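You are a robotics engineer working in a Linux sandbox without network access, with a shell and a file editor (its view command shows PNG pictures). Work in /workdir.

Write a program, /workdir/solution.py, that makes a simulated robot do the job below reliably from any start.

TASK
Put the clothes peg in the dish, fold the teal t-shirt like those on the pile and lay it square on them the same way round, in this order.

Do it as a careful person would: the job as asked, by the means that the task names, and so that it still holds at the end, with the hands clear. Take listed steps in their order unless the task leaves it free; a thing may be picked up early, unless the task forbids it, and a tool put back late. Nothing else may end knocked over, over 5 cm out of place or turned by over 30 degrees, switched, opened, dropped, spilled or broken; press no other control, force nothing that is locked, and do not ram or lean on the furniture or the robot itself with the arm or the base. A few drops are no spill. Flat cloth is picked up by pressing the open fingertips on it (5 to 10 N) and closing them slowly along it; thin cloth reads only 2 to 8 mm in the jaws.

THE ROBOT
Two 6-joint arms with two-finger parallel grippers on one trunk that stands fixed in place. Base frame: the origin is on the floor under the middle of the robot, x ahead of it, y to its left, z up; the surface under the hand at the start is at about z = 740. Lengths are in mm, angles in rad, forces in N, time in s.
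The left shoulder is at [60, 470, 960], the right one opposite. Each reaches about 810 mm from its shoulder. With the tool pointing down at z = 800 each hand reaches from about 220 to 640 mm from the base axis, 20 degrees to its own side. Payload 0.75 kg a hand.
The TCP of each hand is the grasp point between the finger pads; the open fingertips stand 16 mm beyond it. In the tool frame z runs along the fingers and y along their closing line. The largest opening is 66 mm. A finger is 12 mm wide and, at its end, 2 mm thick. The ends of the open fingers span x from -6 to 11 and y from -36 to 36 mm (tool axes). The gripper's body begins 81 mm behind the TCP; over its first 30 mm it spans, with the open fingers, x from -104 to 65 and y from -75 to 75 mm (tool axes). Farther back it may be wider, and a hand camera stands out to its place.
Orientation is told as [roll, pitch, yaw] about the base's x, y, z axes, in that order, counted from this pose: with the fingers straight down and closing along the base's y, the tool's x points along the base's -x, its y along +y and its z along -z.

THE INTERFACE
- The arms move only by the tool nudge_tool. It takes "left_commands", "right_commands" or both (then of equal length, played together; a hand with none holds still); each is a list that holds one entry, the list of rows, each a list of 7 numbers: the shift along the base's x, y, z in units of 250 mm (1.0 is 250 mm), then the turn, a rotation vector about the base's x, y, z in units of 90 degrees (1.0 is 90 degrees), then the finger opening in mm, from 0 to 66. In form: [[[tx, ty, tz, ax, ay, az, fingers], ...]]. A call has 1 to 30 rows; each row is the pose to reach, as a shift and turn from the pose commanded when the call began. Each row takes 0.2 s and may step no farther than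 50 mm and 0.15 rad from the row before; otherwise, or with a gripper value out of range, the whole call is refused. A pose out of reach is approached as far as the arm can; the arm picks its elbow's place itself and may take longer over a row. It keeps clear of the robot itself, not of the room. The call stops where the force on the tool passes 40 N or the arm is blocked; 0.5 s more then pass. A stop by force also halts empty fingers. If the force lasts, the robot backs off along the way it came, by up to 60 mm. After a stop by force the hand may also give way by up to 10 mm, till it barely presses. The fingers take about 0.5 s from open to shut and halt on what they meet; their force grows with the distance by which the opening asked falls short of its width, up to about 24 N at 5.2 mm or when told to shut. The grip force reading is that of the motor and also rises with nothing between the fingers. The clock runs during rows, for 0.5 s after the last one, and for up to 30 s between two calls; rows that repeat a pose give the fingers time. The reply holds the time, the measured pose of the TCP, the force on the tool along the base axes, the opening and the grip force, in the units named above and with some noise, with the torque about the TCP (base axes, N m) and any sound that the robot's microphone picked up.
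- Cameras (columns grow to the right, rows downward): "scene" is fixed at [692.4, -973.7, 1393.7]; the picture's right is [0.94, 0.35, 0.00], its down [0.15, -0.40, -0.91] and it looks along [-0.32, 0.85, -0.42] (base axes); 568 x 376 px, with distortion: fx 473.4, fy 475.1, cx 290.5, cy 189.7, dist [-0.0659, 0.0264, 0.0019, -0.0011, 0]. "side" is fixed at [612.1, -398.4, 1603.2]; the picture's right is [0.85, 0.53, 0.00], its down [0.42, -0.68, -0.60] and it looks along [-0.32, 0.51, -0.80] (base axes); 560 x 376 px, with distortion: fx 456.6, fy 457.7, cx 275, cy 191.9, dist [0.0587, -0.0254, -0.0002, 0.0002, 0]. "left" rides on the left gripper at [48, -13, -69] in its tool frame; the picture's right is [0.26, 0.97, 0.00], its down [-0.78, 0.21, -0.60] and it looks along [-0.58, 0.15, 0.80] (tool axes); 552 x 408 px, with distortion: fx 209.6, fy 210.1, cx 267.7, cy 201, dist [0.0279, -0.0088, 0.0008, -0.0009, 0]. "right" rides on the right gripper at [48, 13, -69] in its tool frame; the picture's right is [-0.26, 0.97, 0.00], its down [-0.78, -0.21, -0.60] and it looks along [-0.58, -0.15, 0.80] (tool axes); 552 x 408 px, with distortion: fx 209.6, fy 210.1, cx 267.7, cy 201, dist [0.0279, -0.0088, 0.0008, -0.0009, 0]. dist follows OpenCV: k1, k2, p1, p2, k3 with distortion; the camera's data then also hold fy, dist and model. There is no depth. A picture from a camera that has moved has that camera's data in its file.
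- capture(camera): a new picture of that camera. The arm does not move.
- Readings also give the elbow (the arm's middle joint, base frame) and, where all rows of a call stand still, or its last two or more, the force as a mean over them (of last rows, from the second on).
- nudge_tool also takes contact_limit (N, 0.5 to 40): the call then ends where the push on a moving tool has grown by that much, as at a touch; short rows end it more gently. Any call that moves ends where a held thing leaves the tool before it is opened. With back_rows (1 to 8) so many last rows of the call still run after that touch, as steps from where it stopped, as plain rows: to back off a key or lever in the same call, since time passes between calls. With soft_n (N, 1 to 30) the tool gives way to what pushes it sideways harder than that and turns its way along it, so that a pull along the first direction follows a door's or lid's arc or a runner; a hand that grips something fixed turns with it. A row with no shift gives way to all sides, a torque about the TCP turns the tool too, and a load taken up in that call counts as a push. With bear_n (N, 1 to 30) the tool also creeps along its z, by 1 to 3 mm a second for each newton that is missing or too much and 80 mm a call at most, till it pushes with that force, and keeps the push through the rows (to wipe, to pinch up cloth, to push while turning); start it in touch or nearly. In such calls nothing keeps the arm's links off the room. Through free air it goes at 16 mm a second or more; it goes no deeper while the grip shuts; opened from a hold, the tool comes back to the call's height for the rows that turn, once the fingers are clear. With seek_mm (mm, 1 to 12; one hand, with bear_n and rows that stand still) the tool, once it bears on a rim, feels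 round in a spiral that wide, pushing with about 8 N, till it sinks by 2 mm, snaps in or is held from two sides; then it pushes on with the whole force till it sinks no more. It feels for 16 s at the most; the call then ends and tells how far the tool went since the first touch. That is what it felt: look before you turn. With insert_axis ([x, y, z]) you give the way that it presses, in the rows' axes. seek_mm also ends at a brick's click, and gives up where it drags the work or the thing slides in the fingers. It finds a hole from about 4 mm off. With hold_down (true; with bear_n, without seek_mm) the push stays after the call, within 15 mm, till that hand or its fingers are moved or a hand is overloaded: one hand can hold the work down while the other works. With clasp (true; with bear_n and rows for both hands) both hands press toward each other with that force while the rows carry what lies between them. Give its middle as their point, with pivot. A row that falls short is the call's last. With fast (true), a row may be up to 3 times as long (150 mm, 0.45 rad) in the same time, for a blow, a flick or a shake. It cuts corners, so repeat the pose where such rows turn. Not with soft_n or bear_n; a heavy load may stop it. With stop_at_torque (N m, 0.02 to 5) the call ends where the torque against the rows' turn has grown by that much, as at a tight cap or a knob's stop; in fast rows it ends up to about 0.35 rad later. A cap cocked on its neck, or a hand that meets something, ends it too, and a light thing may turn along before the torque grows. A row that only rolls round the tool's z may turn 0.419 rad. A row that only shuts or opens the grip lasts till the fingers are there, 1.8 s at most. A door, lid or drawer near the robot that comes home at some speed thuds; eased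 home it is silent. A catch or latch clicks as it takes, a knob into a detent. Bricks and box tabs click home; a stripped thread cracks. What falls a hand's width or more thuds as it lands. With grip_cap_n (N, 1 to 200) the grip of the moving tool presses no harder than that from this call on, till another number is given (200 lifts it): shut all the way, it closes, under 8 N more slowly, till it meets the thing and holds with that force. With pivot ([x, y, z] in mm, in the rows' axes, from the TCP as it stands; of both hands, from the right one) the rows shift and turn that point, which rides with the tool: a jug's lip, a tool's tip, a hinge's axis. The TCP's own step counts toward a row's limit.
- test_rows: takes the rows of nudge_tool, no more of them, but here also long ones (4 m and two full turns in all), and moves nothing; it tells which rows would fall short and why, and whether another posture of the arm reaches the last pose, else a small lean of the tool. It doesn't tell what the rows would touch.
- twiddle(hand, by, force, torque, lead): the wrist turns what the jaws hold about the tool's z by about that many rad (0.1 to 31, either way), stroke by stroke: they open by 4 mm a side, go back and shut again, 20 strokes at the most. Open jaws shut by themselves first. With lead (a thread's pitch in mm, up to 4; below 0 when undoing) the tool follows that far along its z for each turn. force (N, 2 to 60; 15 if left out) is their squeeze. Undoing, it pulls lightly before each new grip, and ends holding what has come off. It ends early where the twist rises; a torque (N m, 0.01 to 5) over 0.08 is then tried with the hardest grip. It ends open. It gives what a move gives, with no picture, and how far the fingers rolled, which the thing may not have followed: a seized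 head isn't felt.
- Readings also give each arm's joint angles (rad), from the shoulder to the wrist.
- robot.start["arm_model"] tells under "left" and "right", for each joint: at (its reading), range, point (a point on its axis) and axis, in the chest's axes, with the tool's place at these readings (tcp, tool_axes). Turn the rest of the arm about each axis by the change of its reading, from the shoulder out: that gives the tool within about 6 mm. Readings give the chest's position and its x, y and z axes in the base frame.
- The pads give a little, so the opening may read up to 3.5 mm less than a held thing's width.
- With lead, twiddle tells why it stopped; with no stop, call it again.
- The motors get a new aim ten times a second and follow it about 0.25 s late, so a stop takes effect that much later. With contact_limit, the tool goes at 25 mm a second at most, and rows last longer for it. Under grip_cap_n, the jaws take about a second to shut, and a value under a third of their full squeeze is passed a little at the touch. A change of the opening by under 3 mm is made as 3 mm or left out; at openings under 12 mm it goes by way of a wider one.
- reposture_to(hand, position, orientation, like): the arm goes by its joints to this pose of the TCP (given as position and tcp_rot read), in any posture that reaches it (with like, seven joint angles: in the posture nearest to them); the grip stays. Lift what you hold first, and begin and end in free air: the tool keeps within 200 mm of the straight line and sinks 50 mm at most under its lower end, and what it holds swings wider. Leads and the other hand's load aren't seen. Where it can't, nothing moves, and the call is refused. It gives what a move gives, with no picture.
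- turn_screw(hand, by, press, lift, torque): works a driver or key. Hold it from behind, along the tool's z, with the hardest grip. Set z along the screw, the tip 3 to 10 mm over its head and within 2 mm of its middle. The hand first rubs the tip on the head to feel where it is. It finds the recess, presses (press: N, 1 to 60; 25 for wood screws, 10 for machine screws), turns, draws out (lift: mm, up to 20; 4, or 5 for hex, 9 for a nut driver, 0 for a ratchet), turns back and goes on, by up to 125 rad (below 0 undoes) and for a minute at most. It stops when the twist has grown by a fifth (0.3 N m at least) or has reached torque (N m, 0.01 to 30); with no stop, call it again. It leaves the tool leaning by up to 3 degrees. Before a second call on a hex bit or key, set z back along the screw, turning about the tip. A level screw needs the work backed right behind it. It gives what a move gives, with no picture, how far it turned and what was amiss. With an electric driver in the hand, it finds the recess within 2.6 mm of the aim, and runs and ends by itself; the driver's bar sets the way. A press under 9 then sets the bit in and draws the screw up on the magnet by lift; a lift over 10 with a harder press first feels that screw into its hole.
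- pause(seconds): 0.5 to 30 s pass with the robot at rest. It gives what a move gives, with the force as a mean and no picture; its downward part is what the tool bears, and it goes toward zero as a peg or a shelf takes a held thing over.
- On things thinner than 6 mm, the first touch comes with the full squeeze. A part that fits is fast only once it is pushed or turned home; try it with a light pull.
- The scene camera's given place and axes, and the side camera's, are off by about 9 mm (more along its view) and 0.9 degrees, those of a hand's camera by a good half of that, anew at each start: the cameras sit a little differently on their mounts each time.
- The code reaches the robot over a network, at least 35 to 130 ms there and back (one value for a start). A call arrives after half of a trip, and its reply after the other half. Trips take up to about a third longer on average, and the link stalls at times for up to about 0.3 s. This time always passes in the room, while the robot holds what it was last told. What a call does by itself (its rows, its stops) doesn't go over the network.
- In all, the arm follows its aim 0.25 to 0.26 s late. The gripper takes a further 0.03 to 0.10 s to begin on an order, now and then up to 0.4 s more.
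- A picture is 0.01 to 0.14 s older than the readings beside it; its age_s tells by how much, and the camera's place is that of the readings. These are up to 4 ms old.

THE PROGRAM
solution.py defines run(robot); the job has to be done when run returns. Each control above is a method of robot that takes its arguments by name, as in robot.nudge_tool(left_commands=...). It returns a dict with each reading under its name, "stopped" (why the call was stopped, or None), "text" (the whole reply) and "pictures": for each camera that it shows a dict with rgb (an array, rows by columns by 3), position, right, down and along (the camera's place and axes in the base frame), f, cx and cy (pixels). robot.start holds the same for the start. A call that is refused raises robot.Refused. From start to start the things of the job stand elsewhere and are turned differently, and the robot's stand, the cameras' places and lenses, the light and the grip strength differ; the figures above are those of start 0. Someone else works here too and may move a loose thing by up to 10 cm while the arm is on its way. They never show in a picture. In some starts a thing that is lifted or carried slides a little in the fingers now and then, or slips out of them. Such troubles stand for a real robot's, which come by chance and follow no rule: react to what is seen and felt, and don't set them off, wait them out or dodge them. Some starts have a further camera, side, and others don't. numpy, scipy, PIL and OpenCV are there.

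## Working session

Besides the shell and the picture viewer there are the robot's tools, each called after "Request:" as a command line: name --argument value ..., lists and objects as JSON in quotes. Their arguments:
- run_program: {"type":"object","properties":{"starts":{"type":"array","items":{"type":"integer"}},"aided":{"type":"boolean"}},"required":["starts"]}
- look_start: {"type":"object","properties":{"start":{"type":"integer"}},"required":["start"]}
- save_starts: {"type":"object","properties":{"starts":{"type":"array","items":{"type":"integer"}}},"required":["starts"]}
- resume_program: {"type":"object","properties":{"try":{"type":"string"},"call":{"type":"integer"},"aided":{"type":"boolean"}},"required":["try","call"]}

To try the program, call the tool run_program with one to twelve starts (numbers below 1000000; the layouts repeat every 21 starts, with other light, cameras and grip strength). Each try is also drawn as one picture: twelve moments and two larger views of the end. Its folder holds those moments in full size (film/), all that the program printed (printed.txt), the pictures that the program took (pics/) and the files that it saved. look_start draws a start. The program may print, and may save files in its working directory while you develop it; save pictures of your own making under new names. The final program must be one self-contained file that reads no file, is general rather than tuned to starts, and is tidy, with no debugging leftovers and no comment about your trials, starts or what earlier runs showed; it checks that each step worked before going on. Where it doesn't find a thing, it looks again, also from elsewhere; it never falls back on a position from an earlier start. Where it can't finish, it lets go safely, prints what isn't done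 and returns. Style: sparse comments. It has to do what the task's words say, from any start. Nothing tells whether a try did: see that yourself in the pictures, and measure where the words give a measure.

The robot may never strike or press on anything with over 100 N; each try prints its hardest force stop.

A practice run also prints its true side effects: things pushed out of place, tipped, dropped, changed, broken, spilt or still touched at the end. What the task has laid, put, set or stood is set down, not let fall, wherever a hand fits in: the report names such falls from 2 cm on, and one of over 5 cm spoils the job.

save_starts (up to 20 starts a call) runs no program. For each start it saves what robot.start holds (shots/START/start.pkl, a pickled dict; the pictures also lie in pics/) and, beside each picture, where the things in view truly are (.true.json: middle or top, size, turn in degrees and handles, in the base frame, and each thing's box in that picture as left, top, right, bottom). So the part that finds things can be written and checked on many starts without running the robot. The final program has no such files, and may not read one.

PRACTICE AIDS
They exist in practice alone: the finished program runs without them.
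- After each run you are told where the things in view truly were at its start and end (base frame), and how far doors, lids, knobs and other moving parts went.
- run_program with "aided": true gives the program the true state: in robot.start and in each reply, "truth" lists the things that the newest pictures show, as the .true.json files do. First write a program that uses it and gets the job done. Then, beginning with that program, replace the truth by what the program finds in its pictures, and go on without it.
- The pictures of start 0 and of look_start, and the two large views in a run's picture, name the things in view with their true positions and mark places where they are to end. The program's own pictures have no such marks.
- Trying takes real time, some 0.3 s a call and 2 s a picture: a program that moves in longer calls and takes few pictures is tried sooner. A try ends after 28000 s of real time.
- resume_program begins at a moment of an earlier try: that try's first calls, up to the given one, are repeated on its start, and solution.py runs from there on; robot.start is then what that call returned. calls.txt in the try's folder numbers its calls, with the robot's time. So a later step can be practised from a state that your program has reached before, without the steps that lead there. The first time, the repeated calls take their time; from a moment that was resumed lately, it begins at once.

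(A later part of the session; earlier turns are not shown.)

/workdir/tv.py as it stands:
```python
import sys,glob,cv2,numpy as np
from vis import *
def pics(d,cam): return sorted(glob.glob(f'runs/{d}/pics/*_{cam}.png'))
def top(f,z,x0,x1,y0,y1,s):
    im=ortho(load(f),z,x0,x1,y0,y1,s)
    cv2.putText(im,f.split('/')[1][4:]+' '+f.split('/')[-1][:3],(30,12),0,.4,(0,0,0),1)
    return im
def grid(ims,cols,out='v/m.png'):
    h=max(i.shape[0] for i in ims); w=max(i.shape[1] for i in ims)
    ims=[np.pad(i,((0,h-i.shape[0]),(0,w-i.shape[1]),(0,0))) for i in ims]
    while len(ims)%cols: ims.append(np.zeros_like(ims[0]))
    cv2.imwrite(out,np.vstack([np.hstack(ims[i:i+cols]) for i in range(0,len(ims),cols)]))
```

View /workdir/runs/049_start30019/film.png

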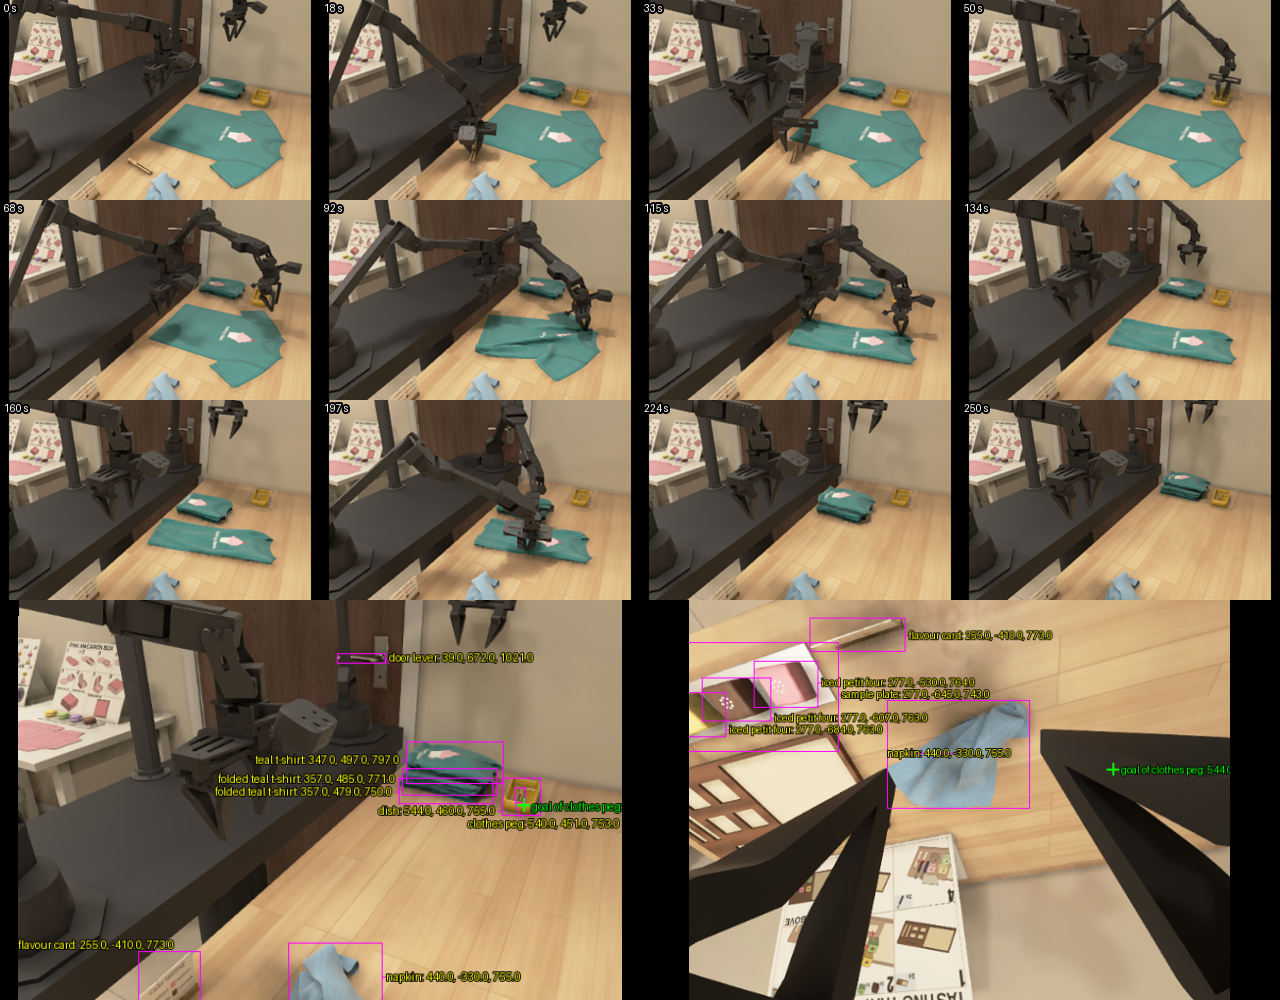

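View /workdir/runs/049_start30024/film.png

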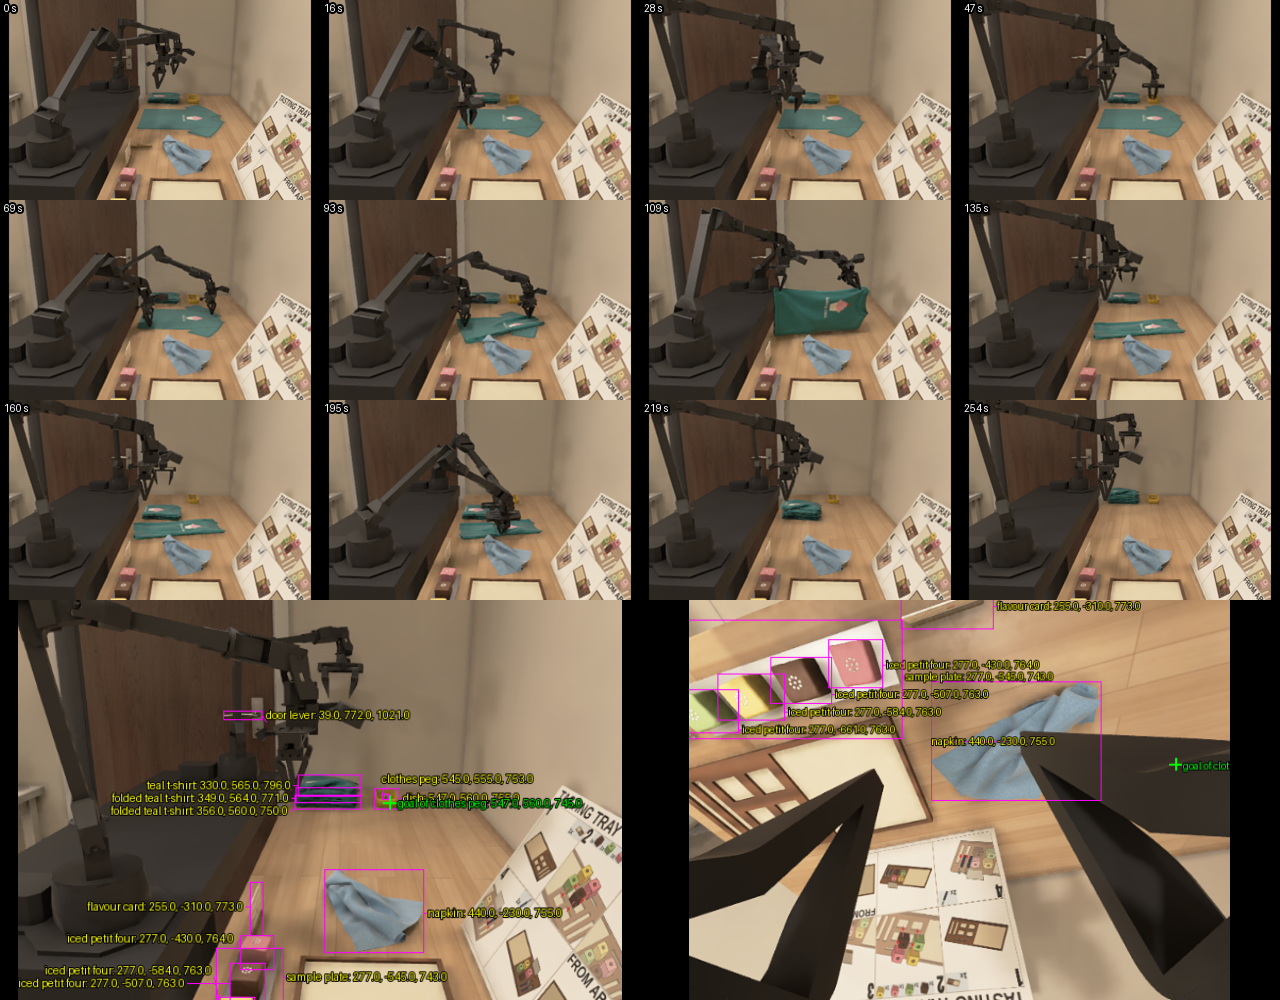

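View /workdir/runs/049_start30026/film.png

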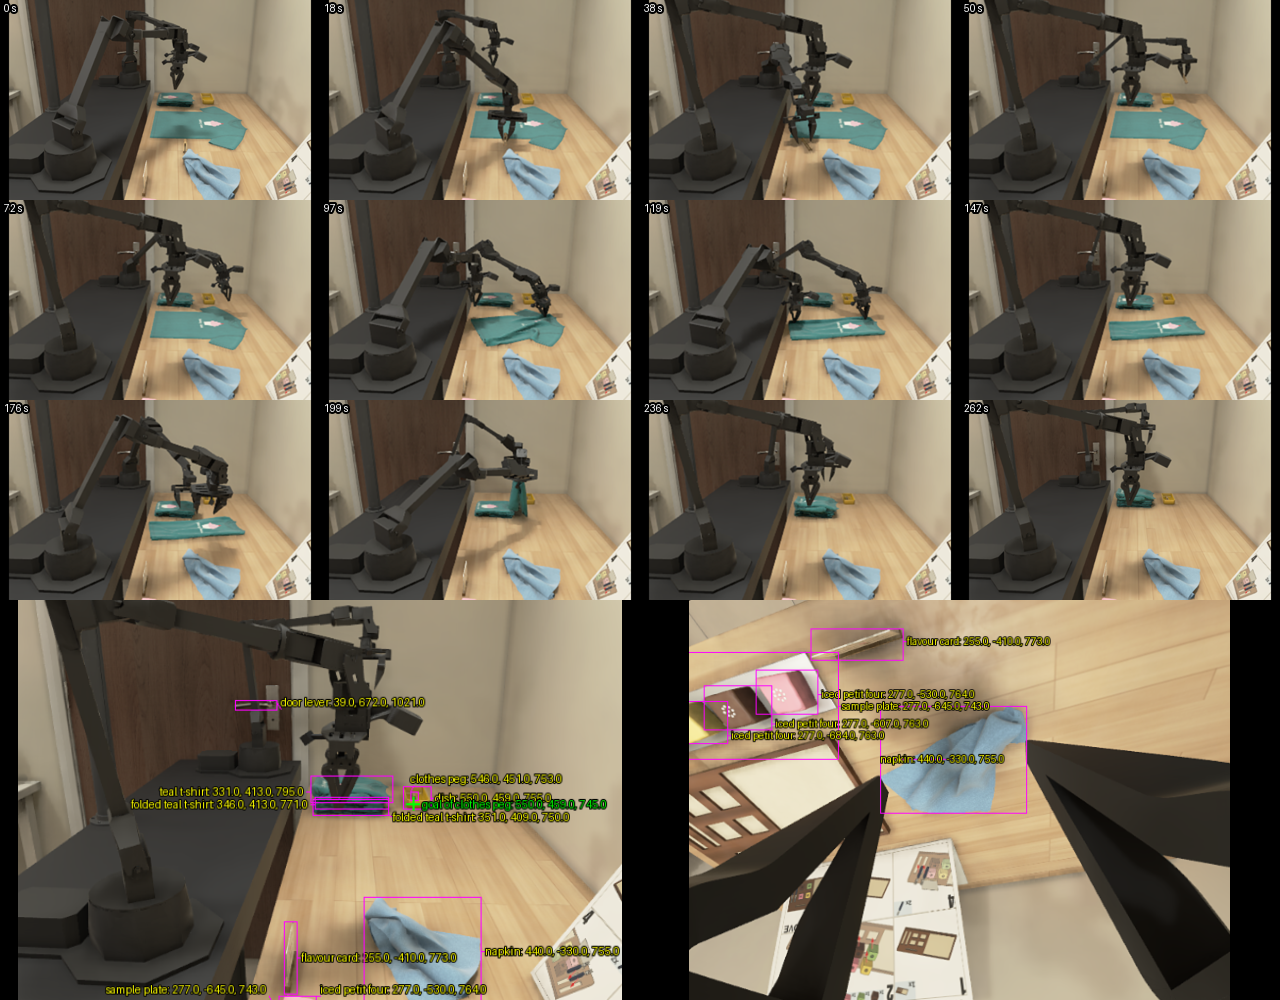

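```bash
cd /workdir && cat c_job.py
```

```text
# --------------------------------------------------------------------- job

SHOULDER_AT = vec(612, 178, 0.3)  # where both hands reach the shirt's left side
STRIP_AT = vec(438, 28, 0.2)
FOLD = 209.0  # from the hem to the cross fold
SLANT = 2.5
HALF = 89.0  # half the folded width
PUFF = 14.0  # the strip's height
CREEP = 5.0  # the top shirt's drift as the pile slides back
NEAREST = 332.0  # keeps the pile off the robot's stand
YAWS = np.arange(-0.5, 0.51, 0.1)


def fixed_pictures(robot):
    pics = []
    for camera in ("scene", "side"):
        if camera == "scene" or "side" in robot.start["pictures"]:
            pics.append(Picture(robot.capture(camera=camera)["pictures"][camera]))
            dev.N[0] += 1  # dev
    return pics


def across(hand, pose, lean):
    """Tool axes for a hand that reaches in from its own side of a thing."""
    return tool(pose[2] - SIDE[hand] * PI / 2, lean)


class Job:
    def __init__(self, robot):
        self.robot, self.arms = robot, Arms(robot)
        self.peg = self.dish = self.shirt = self.strip = self.pile = None
        self.room = self.grip = self.emblem = self.pile_emblem = self.home = self.bare = self.landing = None
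        self.stacked, self.tilt = False, 0.0

    def survey(self):
        arms = self.arms
        pics = [arms.picture(p, name) if name in HANDS else Picture(p)
                for name, p in self.robot.start["pictures"].items()]
        self.peg = find_peg(next(p for p in pics if p.hand == "right"), vec(380, -150), 260)
        for spot in (vec(380, 420), vec(450, 120), vec(560, 420), None):
            self.shirt = search(pics, "teal", SHIRT, 2, YAWS)
            self.pile = None if self.shirt is None else search(pics, "teal", PILE, 25, YAWS, [(self.shirt, SHIRT)])
            self.dish = search(pics, "dish", DISH, 20, np.arange(0, PI, 0.2))
            dev.note("survey", self.shirt, self.pile, self.dish, self.peg)  # dev
            if self.pile is not None and self.dish is not None:
                return
            if spot is not None:
                arms.park("right")
                pics.append(arms.overview("left", at(spot, 0), 0, 0, 380))
        raise Trouble("the shirt, the pile or the dish is not to be seen")

    # ---- the peg

    def locate_peg(self, near):
        """Looks near a point first, then all over the table."""
        spots = [vec(330, -170), vec(480, -220), vec(340, 100), vec(560, 80), vec(360, 330), vec(560, 400)]
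        for spot in ([] if near is None else [near]) + spots:
            hand = "left" if spot[1] > -40 else "right"
            self.arms.park(other(hand))
            pic = self.arms.overview(hand, at(spot, 0), 0, 0, 350)
            peg = find_peg(pic, spot, 260)
            if peg is not None:
                return peg

    def sight_peg(self, hand, peg, trust):
        """Looks closely where the peg should be; gives its pose, or None, and whether it lies down in the dish."""
        arms, R, found = self.arms, self.peg_grip(hand, peg), None
        arms.park(other(hand))
        arms.rise(hand, 90)
        ahead = heading(yaw_of(R))
        for back, height in ((30, 95), (75, 120), (-10, 140)):
            # A leaning camera sees less of the near end, so it stands farther back.
            arms.go(hand, (at(peg, height) - (back + 70 * max(R[:, 2] @ ahead, 0)) * ahead, R, OPEN))
            pic = arms.look(hand)
            seen = find_peg(pic, peg, 130, trust)
            dev.note("peg", hand, peg, seen, pic.score, getattr(pic, "odds", None), dev.true_peg())  # dev
            if seen is not None:
                self.room = room_beside(pic, seen)
                if not self.near_dish(seen):
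                    return seen, False
                if not pic.sample(pic.free & ~pic.dish, patch(seen, vec(-56, 0, 56), vec(0), 12)).any():
                    return seen, True
                found = seen
        return found, False

    def near_dish(self, peg):
        return (np.abs(local(self.dish, peg)) < (70, 35)).all()

    def peg_grip(self, hand, peg):
        ahead = 0.0 if hand == "right" else bearing(hand, at(peg, 0))
        return level_grip(hand, peg, ahead + wrap(peg[2] - ahead, PI))

    def awkwardness(self, hand, peg):
        try:
            return abs(heading(peg[2]) @ self.peg_grip(hand, peg)[:, 1])
        except Trouble:
            return np.inf

    def pick_peg(self, hand, peg):
        """Gives the height at which the fingertips met the table under it, or None."""
        arms, R = self.arms, self.peg_grip(hand, peg)
        width = np.clip(2 * self.room - 28, 32, 52 if peg[0] > 250 else 38)
        self.tilt = arms.tilt_needed(hand, peg, R, width)
        R = turn(0, self.tilt, 0) @ R
        arms.go(hand, (at(peg, 75), R, width), (at(peg, 55), R, width), step=25)
        arms.press({hand: 0}, 5, contact_limit=16)
        floor = arms.tip(hand)[2] - TABLE
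        arms.shift({hand: (0, 0, 5)})
        arms.go(hand, *[(None, None, g) for g in (*np.arange(width - 8, 4, -8), 4, 4)])
        self.grip = local((*arms.tip(hand)[:2], yaw_of(R)), peg)[0], PI * (np.cos(peg[2] - yaw_of(R)) < 0)
        if arms.gap(hand) > 8 and arms.shift({hand: (0, 0, 45)}) and arms.gap(hand) > 8:
            return np.clip(floor, -8, 4)
        arms.shift({hand: (0, 0, 0)}, width)

    def under_hand(self, hand):
        """The pose of the peg as the hand took it."""
        (ahead, flip), yaw = self.grip, yaw_of(self.arms.axes(hand))
        return vec(*(self.arms.tip(hand) + ahead * heading(yaw))[:2], yaw + flip)

    def set_peg(self, hand, height):
        arms = self.arms
        arms.press({hand: height}, 5, contact_limit=16)
        arms.go(hand, (None, None, 20), (None, None, 27), (None, None, 27))
        # The arm draws back a little as it starts to rise.
        out = arms.aim(hand) + 6 * heading(bearing(hand, arms.aim(hand)))
        arms.go(hand, (at(out, 22), None, None), (at(out, 90), None, None), step=30)

    def relay_peg(self, hand, floor):
        """Sets the peg down where the left hand, which alone reaches the dish, can take it squarely."""
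        spot, R = place(self.shirt, 70, -232), self.arms.axes(hand)
        spot[0] = max(spot[0], 285)
        R = turn(0, 0, wrap(bearing("left", spot) - yaw_of(R), PI)) @ R
        if self.arms.go(hand, (at(spot, 35), R, None), step=30):
            self.set_peg(hand, floor)

    def see_dish(self):
        """Finds the dish from beside it, where the held peg does not hide it."""
        for height in (150, 150, 260, 150, 260, 150):
            dish = vec(*self.dish[:2], wrap(self.dish[2] + PI / 2, PI) - PI / 2)
            if not self.arms.go("left", (place(dish, 0, 85, height), tool(dish[2]), None), step=35):
                return None
            pics = [self.arms.look("left")]
            rough = search(pics, "dish", DISH, 20, np.arange(-PI, 0, 0.1))
            seen = None if rough is None else fit(pics[0], "dish", DISH, [5, 30], rough, 15)
            dev.note("dish", dish, rough, seen)  # dev
            if rough is None:
                rough = search(pics + fixed_pictures(self.robot), "dish", DISH, 20, np.arange(-PI, 0, 0.1))
            self.dish = next(d for d in (seen, rough, dish) if d is not None)
            if seen is not None and height < 200 and np.linalg.norm(seen[:2] - dish[:2]) < 35:
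                return seen
        raise Trouble("the dish is not to be seen")

    def deliver_peg(self, floor):
        arms, R = self.arms, self.arms.axes("left")
        way = at(self.dish, 0) - at(arms.tip("left"), 0)
        short = at(self.dish, 70) - unit(way) * min(np.linalg.norm(way), 170)
        if arms.go("left", (short, None, None), step=35) and self.see_dish() is not None:
            R = turn(0, 0, self.dish[2] - yaw_of(R)) @ R
            spot = place(self.dish, -self.grip[0], 0)
            if arms.go("left", (at(spot, 100), R, None), (at(spot, 42), R, None), step=25):
                self.set_peg("left", floor + 5)

    def put_peg_in_dish(self):
        peg = self.locate_peg(None) if self.peg is None else self.peg
        for attempt in range(16):
            if peg is None:
                raise Trouble("the peg is nowhere to be seen")
            hand = "left" if self.awkwardness("left", peg) <= max(0.2, self.awkwardness("right", peg)) else "right"
            seen, home = self.sight_peg(hand, peg, 3 if attempt else 0)
            if home:
                return
            if seen is None:
                seen = self.locate_peg(peg)
                # Glare in the dish can hide a peg that was let go there and lies nowhere else.
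                if seen is None and self.near_dish(peg):
                    return
                peg = seen
                continue
            stayed = np.linalg.norm(seen[:2] - peg[:2]) < 35 and abs(wrap(seen[2] - peg[2])) < 0.4
            peg = seen
            floor = self.pick_peg(hand, peg) if stayed and self.awkwardness(hand, peg) <= 1 else None
            if floor is None:
                continue
            if hand == "right" or self.tilt:
                self.relay_peg(hand, floor)
            else:
                self.deliver_peg(floor)
            self.set_down()
            peg = self.under_hand(hand)
        raise Trouble("the peg would not go into the dish")

    # ---- the shirt

    def see(self, name, outline, heights, guess, beside, *view):
        """Looks down on the shirt or the pile, again if it isn't where it was; gives the picture and its pose."""
        self.arms.park("right")
        for attempt in range(4):
            pic = self.arms.overview("left", place(guess, *outline.mean(0), heights[-1]) + (15 * attempt, 0, 0), *view)
            pics = [pic] + (fixed_pictures(self.robot) if attempt else [])
            rough = search(pics, "teal", outline, np.mean(heights), YAWS, [beside] if beside else [])
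            seen = None if rough is None else fit(pic, "teal", outline, heights, rough)
            dev.note(name, guess, rough, seen)  # dev
            if seen is not None and np.linalg.norm(seen[:2] - guess[:2]) < 45:
                return pic, seen
            guess = next(pose for pose in (seen, rough, guess) if pose is not None)
        raise Trouble(f"the {name} is not to be seen")

    def take_cloth(self, plans, height=3.0, thickness=2.6, width=48.0):
        """Each plan looks and gives (point, axes), or None. A hand that holds too few layers tries again."""
        arms, held, grips = self.arms, {}, {}
        for attempt in range(4):
            grips = {h: grips.get(h) or plan(attempt) for h, plan in plans.items() if h not in held}
            if None in grips.values():
                if not held and attempt == 0:
                    return None
                continue
            touched = arms.pinch(grips, height, width)
            held.update({h: p for h, p in touched.items() if arms.gap(h) > (thickness if attempt < 2 else 1.5)})
            missed = [h for h in grips if h not in held]
            dev.note("pinched", held, missed, [arms.gap(h) for h in HANDS])  # dev
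            if not missed:
                return held
            grips = {h: grips[h] for h in missed if arms.holds(h)}
            arms.move({h: [(at(p, height + 13), None, None)] for h, p in touched.items()}, 20)
            arms.smooth(missed, height, width)
        raise Trouble("the cloth could not be pinched up")

    def shirt_plan(self, hand, u, v):
        def plan(attempt):
            p = place(self.shirt, u, v)
            R = level_grip(hand, p, self.shirt[2])
            for height in (105, 150):
                self.arms.rise(hand, 80)
                self.arms.go(hand, (at(p, height) - 15 * heading(self.shirt[2]), R, OPEN))
                seen = fit(self.arms.look(hand), "teal", SHIRT, [3], self.shirt, 25, (p, 90 + height))
                dev.note("shirt at", hand, p, seen if seen is None else (place(seen, u, v), seen[2]))  # dev
                if seen is not None:
                    return place(seen, u, v), level_grip(hand, place(seen, u, v), self.shirt[2])
            return (p, R) if attempt else None
        return plan

    def take_shirt(self):
        """Slides the shirt to where both hands reach its left side and holds it by shoulder and hem."""
        arms = self.arms
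        for _ in range(3):
            pic, self.shirt = self.see("shirt", SHIRT, [3], self.shirt, (self.pile, PILE), PI / 2, -0.25, 380)
            self.emblem = Emblem(pic, self.shirt, (170, 370), 4)
            held = self.take_cloth({"left": self.shirt_plan("left", 400, HALF),
                                    "right": self.shirt_plan("right", 60, -120)})
            if held:
                break
        else:
            raise Trouble("the shirt's edges are not to be seen")
        swing = SHOULDER_AT[2] - self.shirt[2]
        slide = at(SHOULDER_AT, 0) - held["left"]
        arms.move({h: [(at(held["left"] + f * slide + turn(0, 0, f * swing) @ (held[h] - held["left"]) * 0.98, 14),
                        turn(0, 0, f * swing) @ arms.axes(h), None) for f in (0, 0.5, 1)] for h in HANDS}, 30)
        arms.let_go(["right"])
        self.shirt = vec(*place(SHOULDER_AT, -400, -HALF)[:2], SHOULDER_AT[2])
        plans = {"right": self.shirt_plan("right", 32, HALF)}
        if not arms.holds("left"):
            arms.let_go(["left"])
            plans["left"] = self.shirt_plan("left", 400, HALF)
        if not self.take_cloth(plans):
            raise Trouble("the shirt's hem is not to be seen")

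    def check_hold(self):
        if self.arms.last["stopped"] or not all(map(self.arms.holds, HANDS)):
            raise Trouble("the shirt slipped from the fingers or the arms were stopped")

    def lay_strip(self):
        """Hangs the shirt from its left fold line and lays it to and fro, so that both sides end underneath."""
        arms = self.arms
        span = np.clip(np.linalg.norm((arms.tip("left") - arms.tip("right"))[:2]), 355, 380)
        high = {h: 0.0 for h in HANDS}
        dev.note("span", span)  # dev

        def lay(*points, step):
            arms.move({h: [(place(STRIP_AT, SIDE[h] * span / 2, v, z + 0.05 * min(z, 170) * (h == "left") - high[h]),
                            tool(STRIP_AT[2]), None) for v, z in points] for h in HANDS}, step)
            self.check_hold()

        lay((70, 80), (70, 250), (72, 366), step=35)
        lay((72, 330), (-62, 210), step=25)
        # The height at the turn sets the width, and the soft joints stray from their aim.
        high.update({h: np.clip(arms.tip(h)[2] - TABLE - arms.floor[h] - 206 + 3 * SIDE[h], -15, 18) for h in HANDS})
        dev.note("high", high, arms.floor)  # dev
        lay((-102, 174), step=25)
        lay((-68, 164), (9, 69), (68, 14), step=25)
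        arms.let_go(HANDS)

    def see_strip(self):
        """Finds the strip by its print; tells whether it is about as wide as the pile wherever that shows."""
        self.arms.park("right")
        self.strip, widths = None, []
        for shift in (0, -50, 50):
            pic = self.arms.overview("left", place(STRIP_AT, 0, shift), PI / 2, -0.25, 410, 0.26)
            guess = vec(*place(STRIP_AT, -216, 0)[:2], STRIP_AT[2])
            seen = self.emblem.locate(pic, guess, at(STRIP_AT, 0), PUFF, 60 if shift else 30)
            dev.note("strip", guess, seen, pic.score)  # dev
            if seen is not None:
                edges = [[edge_of(pic, seen, u, side) for side in (1, -1)] for u in (40, 130, 216, 300, 380)]
                self.strip, widths = seen, [sum(pair) for pair in edges if None not in pair]
                dev.note("edges", np.array(edges, float).T)  # dev
            if len(widths) > 1:
                break
        if self.strip is None:
            raise Trouble("the shirt's print is not to be seen")
        dev.snap(self.robot, "strip")  # dev
        return not widths or (np.median(widths) > 155 and max(widths) < 218)

    def fold_sides(self):
        def again(hand, u):
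            p = place(self.strip, u, HALF - 8)
            return lambda attempt: (p, level_grip(hand, p, self.strip[2]))

        self.take_shirt()
        for attempt in range(3):
            if attempt:
                self.take_cloth({"left": again("left", 400), "right": again("right", 32)}, 7)
            self.lay_strip()
            if self.see_strip():
                return
        raise Trouble("the shirt's sides would not stay tucked under")

    # ---- the pile

    def see_pile(self):
        beside = None if self.stacked else (self.strip, STRIP)
        heights = [8, 54 if self.stacked else 30]
        pic, self.pile = self.see("pile", PILE, heights, self.pile, beside, 1.45, -0.25, 390, 0.27)
        return pic

    def skim(self, floor, ahead):
        """Keeps the pushing fingertips just above the table; gives the height to aim at."""
        arms = self.arms

        def high():
            return arms.tip("left")[2] - TABLE - floor - 4.5

        if high() > 4:
            arms.go("left", (at(arms.tip("left") - 12 * ahead, arms.aim("left")[2] - TABLE), None, None))
        for _ in range(3):
            if high() > 4 and arms.last["left_ft_force"][2] < 8:
                arms.shift({"left": (0, 0, -high() - 1)})
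        return arms.aim("left")[2] - TABLE + 3 * (high() < -2 or high() < 1 and arms.last["left_ft_force"][2] > 6)

    def push_pile(self, goal, looked_again):
        """Slides the pile sideways with both open fingers against its lowest shirt."""
        arms, start = self.arms, self.pile
        side = np.sign(start[1] - goal[1])

        def facing(yaw, lean):
            return tool(yaw - side * PI / 2, lean)

        # On the left, the hand first leans in to keep clear of the wall.
        arms.rise("left", 150)
        arms.go("left", (place(start, 0, side * 30, 190), facing(start[2], -0.2 * side), OPEN),
                (place(start, 0, side * 95, 150), None, None), (place(start, 0, side * 112, 100), None, None))
        pic = arms.look("left")
        seen = None if self.stacked else self.pile_emblem.locate(pic, start, at(start, 0), PILE_HEIGHT, 25)
        start = start if seen is None else vec(*seen[:2], start[2])
        edge = edge_of(pic, start, 0, side, 6)
        dev.note("edge", self.pile, seen, edge)  # dev
        found = edge is not None and 60 < edge < 125 and (self.stacked or seen is not None)
        if not (found or looked_again):
            return
        if self.home is None:
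            self.home = start
        behind = place(start, 0, side * (119 if edge is None else np.clip(edge, 75, 115) + 30))
        arms.go("left", (at(behind, 70), None, None), (at(behind, 16), None, None), step=25)
        arms.press({"left": 0}, 4)
        floor = np.clip(arms.tip("left")[2] - TABLE, -8, 4)

        # The pile moves straight away from the line of the two fingers.
        yaw = np.clip(1.4 * side * (goal[0] - start[0]) / max(abs(goal[1] - start[1]), 150), -0.12, 0.12)
        way = place((*goal[:2], yaw), 0, side * 100) - behind
        length = np.linalg.norm(way)
        arms.go("left", (at(behind + 16 * unit(way), floor + 5), facing(yaw, 0.15), None), step=16)
        for far in np.linspace(0, length, int(length / 40) + 2)[1:]:
            height = self.skim(floor, unit(way))
            if not arms.go("left", (at(behind + far * unit(way), height), None, None), step=16, contact_limit=22):
                break
        tip = at(arms.tip("left"), 0)
        arms.go("left", (at(tip - 30 * unit(way), 25), None, None), (at(tip - 30 * unit(way), 150), None, None))
        self.pile = vec(*(tip + 100 * unit(way))[:2], yaw)
        dev.corners(self, "pushed")  # dev

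    def move_pile(self, goal, within):
        """Pushes the pile till it is seen at its goal; gives that picture."""
        for attempt in range(5):
            self.push_pile(goal, attempt > 0)
            pic = self.see_pile()
            if -35 < self.pile[1] - goal[1] < within and abs(self.pile[2]) < 0.3:
                return pic
        raise Trouble("the pile would not slide into place")

    def sight_landing(self):
        """The pile's pose as the two hands see it from where they are to let go, or None."""
        arms, seen = self.arms, []
        for hand, side in SIDE.items():
            arms.rise(hand, 150)
            arms.go(hand, (place(self.pile, -70, side * 90, PILE_HEIGHT + 80), across(hand, self.pile, 0.4), OPEN))
            pic = arms.look(hand)
            seen.append(self.pile_emblem.locate(pic, self.pile, place(self.pile, -90, side * 70), PILE_HEIGHT, 25))
            dev.note("landing", hand, self.pile, seen[-1], pic.score)  # dev
            arms.go(hand, (place(self.strip, FOLD, side * 180, 150), across(hand, self.strip, 0.4), OPEN))
        seen = [pose for pose in seen if pose is not None]
        return np.mean(seen, 0) if seen else None

    def bring_pile(self):
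        """The right hand cannot reach the pile, so the left one slides it up to the strip."""
        pic = self.see_pile()
        self.pile_emblem = Emblem(pic, self.pile, (-104, 60), PILE_HEIGHT)
        x = max(self.pile[0], NEAREST)
        y = next(y for y in range(150, 900, 2) if local(self.strip, (x + 100, y - 94))[1] > 116)
        for _ in range(3):
            pic = self.move_pile(vec(x, y), 20)
            self.bare = self.pile, extent(pic, self.pile, 30)
            dev.note("bare", self.bare)  # dev
            self.landing = self.sight_landing()
            if self.landing is not None:
                return
            self.see_pile()
        raise Trouble("the pile's print is not to be seen")

    def take_middle(self):
        """Pinches both edges of the strip's middle; gives the points and how far each lies off the fold line."""
        arms, views = self.arms, {}

        def middle_plan(hand):
            def plan(attempt):
                side, R, edge = SIDE[hand], across(hand, self.strip, 0.4), None
                views.pop(hand, None)
                for v, height in ((95, 68), (115, 120)):
                    arms.rise(hand, 80)
                    arms.go(hand, (place(self.strip, FOLD, side * v, height), R, OPEN))
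                    pic = arms.look(hand)
                    seen = self.emblem.locate(pic, self.strip, place(self.strip, FOLD, side * 70), PUFF)
                    if seen is not None:
                        views[hand], edge = seen, edge_of(pic, seen, FOLD, side)
                    dev.note("middle", hand, seen, pic.score, edge)  # dev
                    if edge is not None:
                        break
                # Where the pile hides the edge, the print alone tells where it runs.
                if hand in views:
                    return place(views[hand], FOLD - side * SLANT, side * ((edge or HALF) - 26 - 3 * attempt)), R
            return plan

        for _ in range(3):
            held = self.take_cloth({h: middle_plan(h) for h in HANDS}, 7, 4.25, 60)
            if held:
                return held, {h: local(views[h], held[h])[0] - FOLD + SIDE[h] * SLANT for h in HANDS}
            self.see_strip()
        raise Trouble("the strip's edges are not to be seen")

    def draw_over_pile(self, held, along):
        """Lifts the strip by its middle and draws both halves over the pile's far edge."""
        arms, half = self.arms, np.linalg.norm(held["left"] - held["right"]) / 2
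        dev.note("off", along, half)  # dev
        self.fold = held, along, half  # dev
        dev.save(self, "pinched")  # dev

        # The hanging halves swing left, so the way over the pile is turned a little to the right.
        track = self.landing - (0, 0, 0.02)

        # Hands that lean inward keep the tucked sides from springing open.
        def lean(h, ease=0.0):
            return 1.1 - 0.1 * SIDE[h] - 0.6 * ease

        def over(h, u, z, ease=0.0):
            return place(track, u + along[h], SIDE[h] * half, z), across(h, track, lean(h, ease)), None

        arms.move({h: [(at(held[h], 90), None, None), (at(held[h], 180), across(h, self.strip, lean(h)), None),
                       (at(held[h], 260), None, None), (at((held[h] + over(h, 175, 0)[0]) / 2, 260), None, None),
                       over(h, 175, 255)] for h in HANDS}, 40)
        self.check_hold()
        way = [(160, 240), (145, 221), (110, 202), (65, 177), (20, 148), (-24, 118, 0.25), (-61, 91, 0.6),
               (-92, 66, 1), (-95, 60, 1)]
        arms.follow({h: [over(h, *w) for w in way] for h in HANDS})
        self.check_hold()
        arms.let_go(HANDS)
        self.stacked = True
        arms.move({h: [(place(track, 0, SIDE[h] * 200, 200), None, OPEN)] for h in HANDS})

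    def inspect(self):
        """The picture, how far the collar lies left of the pile's middle, and the overhang as in extent."""
        pose, bare = self.bare
        self.pile = pose
        pic = self.see_pile()
        top = self.emblem.locate(pic, vec(*place(pose, -330, 0)[:2], pose[2]), at(pose, 0), 62, 25)
        dev.note("packet", pose, None if top is None else (local(pose, place(top, 330, 0)), top[2] - pose[2]), pic.score, extent(pic, pose, 45) - bare, self.pile)  # dev
        if top is None:
            raise Trouble("the shirt does not lie collar up on the pile")
        ends = extent(pic, pose, 45)
        # The fold stands higher than the other edges.
        ends[0, 0] = extent(pic, pose, 75)[0, 0]
        return pic, local(pose, place(top, 415, 0))[1] + CREEP, (ends - bare) * [[-1], [1]]

    def stroke(self, way):
        """Presses on the collar half and turns it about the fold; the fingertips go that far to the left."""
        arms, pose = self.arms, self.bare[0]

        def spot(v, height):
            turned = (*place(pose, -100, 0)[:2], pose[2] + v / 150)
            return place(turned, 150, np.sign(way) * 35, height), tool(turned[2] + PI / 2), OPEN

        v = -way / 2
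        arms.go("left", spot(v, 130), spot(v, 80))
        arms.press({"left": 50}, 6)
        height, goal = arms.aim("left")[2] - TABLE, local(pose, arms.tip("left"))[1] + way
        for _ in range(3):
            v += goal - local(pose, arms.tip("left"))[1]
            if not arms.go("left", spot(v, height), step=6):
                break
        arms.shift({"left": (0, 0, 70)})

    def pat(self, pic, side):
        """Pushes in the cloth that overhangs the pile most on one side."""
        arms, pose = self.arms, self.bare[0]
        us, vs = cloth_around(pic, pose, 45).T
        u, R = np.clip(us[side * vs > (side * vs).max() - 5].mean(), -80, 70), tool(pose[2] - side * PI / 2)
        arms.go("left", *[(place(pose, u, side * v, z), R, 28) for v, z in ((145, 150), (150, 40))])
        arms.follow({"left": [(place(pose, u, side * v, 30), None, None) for v in (140, 98)]}, 15)
        arms.go("left", *[(place(pose, u, side * v, z), None, None) for v, z in ((125, 35), (130, 150))])

    def square_up(self):
        pic, off, out = self.inspect()
        dev.corners(self, "laid")  # dev
        dev.save(self, "laid")  # dev
        way = -np.sign(off)
        for _ in range(2):
            if -way * off > 16:
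                self.stroke(way * min(abs(off), 28))
                pic, off, out = self.inspect()
                dev.corners(self, "patted")  # dev
        for side, row in ((-1, 0), (-1, 0), (1, 1)):
            if out[row, 1] > 13:
                self.pat(pic, side)
                pic, off, out = self.inspect()
                dev.corners(self, "patted")  # dev
        if out.max() > 30 or abs(off) > 30:
            raise Trouble("the shirt does not lie square on the pile")

    def fold_onto_pile(self):
        self.bring_pile()
        self.draw_over_pile(*self.take_middle())
        self.square_up()

    def set_down(self):
        """Lowers and lets go whatever a step that failed has left in the hands."""
        arms, hands = self.arms, list(filter(self.arms.holds, HANDS))
        if hands:
            arms.move({h: [(at(arms.aim(h), 5), None, None)] for h in hands}, 20, contact_limit=18)
            arms.let_go(hands)

    def return_pile(self):
        if self.home is not None:
            self.arms.park("right")
            # The top shirt hides the pile's outline; unless it has moved, the close look at its print tells more.
            if self.stacked and np.linalg.norm(self.pile[:2] - self.landing[:2]) < 35:
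                self.pile = self.landing
            self.move_pile(vec(max(self.home[0], NEAREST), self.home[1]), 35)

    def clear_hands(self):
        for hand in HANDS:
            self.arms.park(hand)


def done(what, step):
    try:
        step()
    except Exception as trouble:
        import traceback; dev.note(traceback.format_exc())  # dev
        print(f"Not done: {what} ({trouble}).")
        return False
    return True


def run(robot):
    job = Job(robot)
    steps = [("finding the things", job.survey), ("putting the peg in the dish", job.put_peg_in_dish),
             ("folding the shirt", job.fold_sides), ("laying it on the pile", job.fold_onto_pile)]
    while steps and done(", ".join(what for what, _ in steps), steps[0][1]):
        steps.pop(0)
    done("letting go", job.set_down)
    done("sliding the pile back", job.return_pile)
    done("clearing the hands", job.clear_hands)
    dev.corners(job, "end")  # dev
```

```bash
cd /workdir && cat fin2.py; cat rp.py; ls runs/049_start30019/pics | grep png | tr '\n' ' '; echo; ls runs/049_start30024/pics | grep png | tr '\n' ' '; echo; cat dev*.py | head -150
```

```text
import sys,json
from rp import *
def pic(f,m):
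    p=Picture(load(f),'left'); p.mask_fingers(m); p.correct(np.eye(3),m)
    for _ in range(2):
        r=grain_turn(p)
        if r is not None: p.correct(turn(r[0],0,r[1]))
    return p
def nn(a): return np.array(a,float)
def analyse(r):
    fs=sorted(glob.glob(f'runs/{r}/pics/*_left.png')); J=[json.load(open(f[:-3]+'json')) for f in fs]
    m=mount_shift(Picture(load(fs[0]),'left')); m=np.zeros(3) if m is None else m
    ov=[(f,j) for f,j in zip(fs,J) if j['position'][2]>1080 and j['along'][2]<-.85 and j['along'][1]>.1]
    k=[i for i,(f,j) in enumerate(ov) if abs(j['position'][0]-460)<25 and abs(j['position'][1]-24)<65 and j['position'][2]>1130]
    p=pic(ov[k[0]-1][0],m); s=search([p],'teal',SHIRT,3,YAWS); s=fit(p,'teal',SHIRT,[3],s); em=Emblem(p,s,(170,370),4)
    p=pic(ov[k[-1]][0],m); g=vec(*place(STRIP_AT,-216,0)[:2],STRIP_AT[2]); st=em.locate(p,g,at(STRIP_AT,0),PUFF,40)
    E=nn([[edge_of(p,st,u,side) for side in (1,-1)] for u in (40,130,216,300,380)]).T
    out={'strip':E,'ims':[draw(frame(p,st,4,(470,-20),(140,-140),1.5),STRIP,470,140,1.5)],'pk':[]}
    for f,j in ov[k[-1]+1:]:
        p=pic(f,m); pl=search([p],'teal',PILE,30,YAWS)
        if j['position'][2]<1174 or pl is None: continue
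        c=hit(p.eye,p.rays(np.array([[268.,120.]])),50)[0] if 0 else None
        top=em.locate(p,vec(*place(pl,-330,0)[:2],pl[2]),at(pl,0),62,25)
        if top is None: continue
        P=cloth_around(p,vec(*place(top,330,0)[:2],top[2]),52)
        W=[(P[abs(P[:,0]-u)<8][:,1].max(),-P[abs(P[:,0]-u)<8][:,1].min()) for u in (-85,-40,10,65)]
        P2=cloth_around(p,vec(*place(top,330,0)[:2],top[2]),72)
        out['pk'].append((nn(W).T,P2[:,0].min(),P[:,0].max()))
    return out
if __name__=='__main__':
    S=[];A=[];K=[]
    for r in sys.argv[1:]:
        try: o=analyse(r)
        except Exception as e: print(r,'fail',repr(e)); continue
        f=lambda a:' '.join('%3.0f'%x for x in a)
        a,b=o['pk'][0],o['pk'][-1]
        print(r[-3:],'strip L',f(o['strip'][0]),'R',f(o['strip'][1]),'|first L',f(a[0][0]),'R',f(a[0][1]),'|n',len(o['pk']),'last L',f(b[0][0]),'R',f(b[0][1]),'u',b[1],b[2])
        S.append(o['strip']); A+=o['ims']; K.append((a[0],b[0]))
    print(np.nanmean(S,0).round(),np.nanstd(S,0).round(),np.nanmean(K,0).round(),np.nanstd(K,0).round(),sep='\n')
    grid(A,11,'v/m.png')
from base import *
import glob,cv2
from vis import load
from tv import grid
def shots(run):
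    """corrected hand pictures of a run: list of (call, Picture)"""
    fs=sorted(f for f in glob.glob(f'runs/{run}/pics/*.png') if f.endswith(('left.png','right.png')) and '/000_' not in f)
    cs=sorted(glob.glob(f'runs/{run}/cam*.npy')); out=[]
    L=[l for l in open(f'runs/{run}/notes.txt') if l.startswith('    look')]
    for f,c in zip(fs,cs):
        h=f.split('_')[-1][:-4]; p=Picture(load(f),h); a=np.load(c)
        m=[l for l in L if f'look {h}' in l][-1].split()[-1]
        p.mask_fingers(np.zeros(3) if m=='None' else vec(*eval(m)))
        p.eye,p.axes,p.pivot=a[0],a[1:4].T,a[4]; p.n=int(c[-7:-4]); p.f=f; out.append(p)
    return out
def masks(p,s=.6):
    im=p.rgb[:,:,::-1].copy(); 
    for m,c in ((p.dish,(0,0,255)),(p.teal,(255,255,0)),(p.wood,(255,0,255))):
        im[m&~morph(m,cv2.MORPH_ERODE,1)]=c
    return cv2.resize(im,None,fx=s,fy=s,interpolation=cv2.INTER_AREA)
def frame(p,pose,h,us=(150,-150),vs=(130,-130),s=1.):
    return p.sample(p.rgb[:,:,::-1],patch(pose,np.arange(*us,-s),np.arange(*vs,-s),h)).astype(np.uint8)
def draw(im,outline,u0=150,v0=130,s=1.,c=(0,0,255)):
    cv2.polylines(im,[np.int32(np.rint((vec(u0,v0)-outline)[:,::-1]/s))],True,c,1); return im
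def named(run,tag):
    """pictures taken just before a note that begins with tag"""
    S={p.n:p for p in shots(run)}; out=[]; n=None
    for l in open(f'runs/{run}/notes.txt'):
        m=re.match(r'\[(\d+)\] pic',l)
        if m: n=int(m[1])
        if l.strip().startswith(tag): out.append(S[n])
    return out
000_left.png 000_right.png 000_scene.png 000_side.png 002_right.png 020_left.png 034_left.png 041_left.png 046_left.png 048_left.png 051_right.png 062_right.png 082_left.png 084_left.png 087_left.png 105_left.png 107_left.png 111_right.png 114_left.png 116_right.png 141_left.png 143_left.png 160_left.png 
000_left.png 000_right.png 000_scene.png 000_side.png 002_right.png 022_left.png 033_left.png 041_left.png 044_left.png 047_left.png 049_right.png 061_right.png 081_left.png 083_left.png 086_left.png 105_left.png 108_left.png 111_right.png 114_left.png 117_right.png 141_left.png 143_left.png 162_left.png 
import numpy as np, time, sys, os, pickle, json
T0=time.time(); N=[0]; TRUTH=[[]]
def fmt(a):
    if isinstance(a,(np.ndarray,list,tuple)): return '['+','.join(fmt(x) for x in a)+']'
    if isinstance(a,dict): return ' '.join(f'{k}:{fmt(v)}' for k,v in a.items())
    if isinstance(a,(float,np.floating)): return f'{a:.0f}' if abs(a)>=10 else f'{a:.1f}' if abs(a)>=2 else f'{a:.2f}'
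    return str(a)
def note(*a):
    with open('notes.txt','a') as f: print('   ',*map(fmt,a),file=f)
def who():
    f=sys._getframe(2); o=[]
    while f and f.f_code.co_name!='run':
        if f.f_code.co_name not in('move','play','go','shift','<dictcomp>'): o.append(f.f_code.co_name)
        f=f.f_back
    return '<'.join(o[:2])
def log(s,hands):
    N[0]+=1; L=s.last
    o=f"[{N[0]}] {who()} t={L['time_s']:.0f}"
    f=lambda v:','.join(f'{x:.0f}' for x in v)
    for h in hands: o+=f" |{h[0]} {f(s.tip(h))} lag={f(s.aim(h)-s.tip(h))} F={f(L[h+'_ft_force'])} gap={L[h+'_finger_gap']}"
    extra=[l.replace('out of reach, approached as far as the arm can','OUT')[:150] for l in L['text'].split('\n') if not l.startswith(('left_','right_','chest','time_s','stops so')) and 'joints allow' not in l]
    with open('notes.txt','a') as f: print(o,*extra,file=f)
def seen(reply,pic):
    N[0]+=1; TRUTH[0]=reply.get('truth',[]); pic.n=N[0]
    np.save(f'cam{N[0]:03d}.npy',np.vstack([pic.eye,pic.axes.T,pic.pivot]))
    with open('notes.txt','a') as f: print(f'[{N[0]}] pic {pic.hand} {who()}',file=f)
def snap(robot,tag,cams=('side',)):
    for c in cams:
        try: r=robot.capture(camera=c)
        except robot.Refused: r=robot.capture(camera='scene')
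        N[0]+=1; TRUTH[0]=r.get('truth',[])
        import cv2
        for k,p in r['pictures'].items():
            cv2.imwrite(f'snap_{tag}_{k}.png',np.asarray(p['rgb'])[:,:,::-1])
            json.dump({a:(np.asarray(b).tolist()) for a,b in p.items() if a!='rgb'},open(f'snap_{tag}_{k}.json','w'))
    for t in TRUTH[0]:
        if t['name']=='teal t-shirt': note('TRUE',tag,'shirt',t['own_corners'],'neck',t['neck'],'top',t['top_z'])
        elif t['name'].startswith('folded'): note('TRUE',tag,'pile',t['centre'],t['yaw']+90)
def variant():
    return int(os.getcwd().split('start')[-1].split('_')[0])//21

def save(job,tag):
    a=job.arms
    d={k:v for k,v in job.__dict__.items() if k not in('robot','arms') and type(v).__name__!='Emblem'}
    em={k:v.__dict__ for k,v in job.__dict__.items() if type(v).__name__=='Emblem'}
    pickle.dump((d,em,{k:({h:x.__dict__ for h,x in v.items()} if k=='skew' else v) for k,v in a.__dict__.items() if k not in('robot','last')}),open(f'state_{tag}.pkl','wb'))
    note('SAVED',tag,'after call',N[0])
def restore(job,tag,run,Emblem):
    import glob
    k=os.getcwd().split('start')[-1].split('_')[0]
    d,em,a=pickle.load(open(f'/workdir/runs/{run}_start{k}/state_{tag}.pkl','rb'))
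    for h,x in a.pop('skew').items(): job.arms.skew[h].__dict__.update(x)
    job.__dict__.update(d); job.arms.__dict__.update(a)
    for n,v in em.items():
        e=Emblem.__new__(Emblem); e.__dict__.update(v); setattr(job,n,e)

def corners(job,tag,yaw=None):
    import cv2
    from base import local,vec,HANDS
    robot,arms=job.robot,job.arms
    r=robot.capture(camera='side' if 'side' in robot.start['pictures'] or job.__dict__.get('has_side') else 'scene'); N[0]+=1
    p=next(iter(r['pictures'].values()))
    cv2.imwrite(f'snap_{tag}.png',np.asarray(p['rgb'])[:,:,::-1])
    T=r.get('truth',[]); t=[t for t in T if t['name']=='teal t-shirt']
    if not t: return
    t=t[0]; P=sorted([t for t in T if t['name'].startswith('folded')],key=lambda t:-t['centre'][2])
    if yaw is None:
        if not P: return
        pose=vec(*P[0]['centre'][:2],np.radians(P[0]['yaw']+90))
    else: pose=vec(*((arms.tip('left')+arms.tip('right'))/2)[:2],yaw)
    note('C',tag,[[*local(pose,vec(*c)),c[2]-740] for c in t['own_corners']+[t['neck']]],t['top_z'],[arms.gap(h) for h in HANDS], [[*q['centre'][:2],q['yaw']+90] for q in P] if yaw is None else '')
    if tag in('laid','end','patted'): note('K',tag,[local(pose,vec(*c)) for c in t['corners']],local(pose,vec(*t['centre'])),t['lies_open'])

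PROBE=[None]
def probe(tag,hands):
    if PROBE[0] is None: return
    from base import local,vec,place,FOLD,SIDE,PUFF
    job,views=PROBE[0]; arms=job.arms
    for h in hands:
        tw=dict(arms.twist); pic=arms.look(h); arms.twist=tw
        tip=pic.pivot+pic.axes@__import__('base').camera_mount(h)[1].T@vec(2.5,0,16)
        pic.eye=pic.eye+(0,0,740+5-tip[2])
        seen=job.emblem.locate(pic,views[h],place(views[h],FOLD,SIDE[h]*70),PUFF)
        note('P',tag,h,None if seen is None else (local(seen,tip),seen[2]),pic.score,views[h][2],local(views[h],tip))
    t=[t for t in TRUTH[0] if t['name']=='teal t-shirt']
    if t: note('T',tag,[local(job.strip,vec(*c)) for c in t[0]['own_corners']+[t[0]['neck']]])

def true_peg():
    return [[*t['centre'],np.radians(t['yaw']+180),t['tilt']] for t in TRUTH[0] if t['name']=='clothes peg']
```

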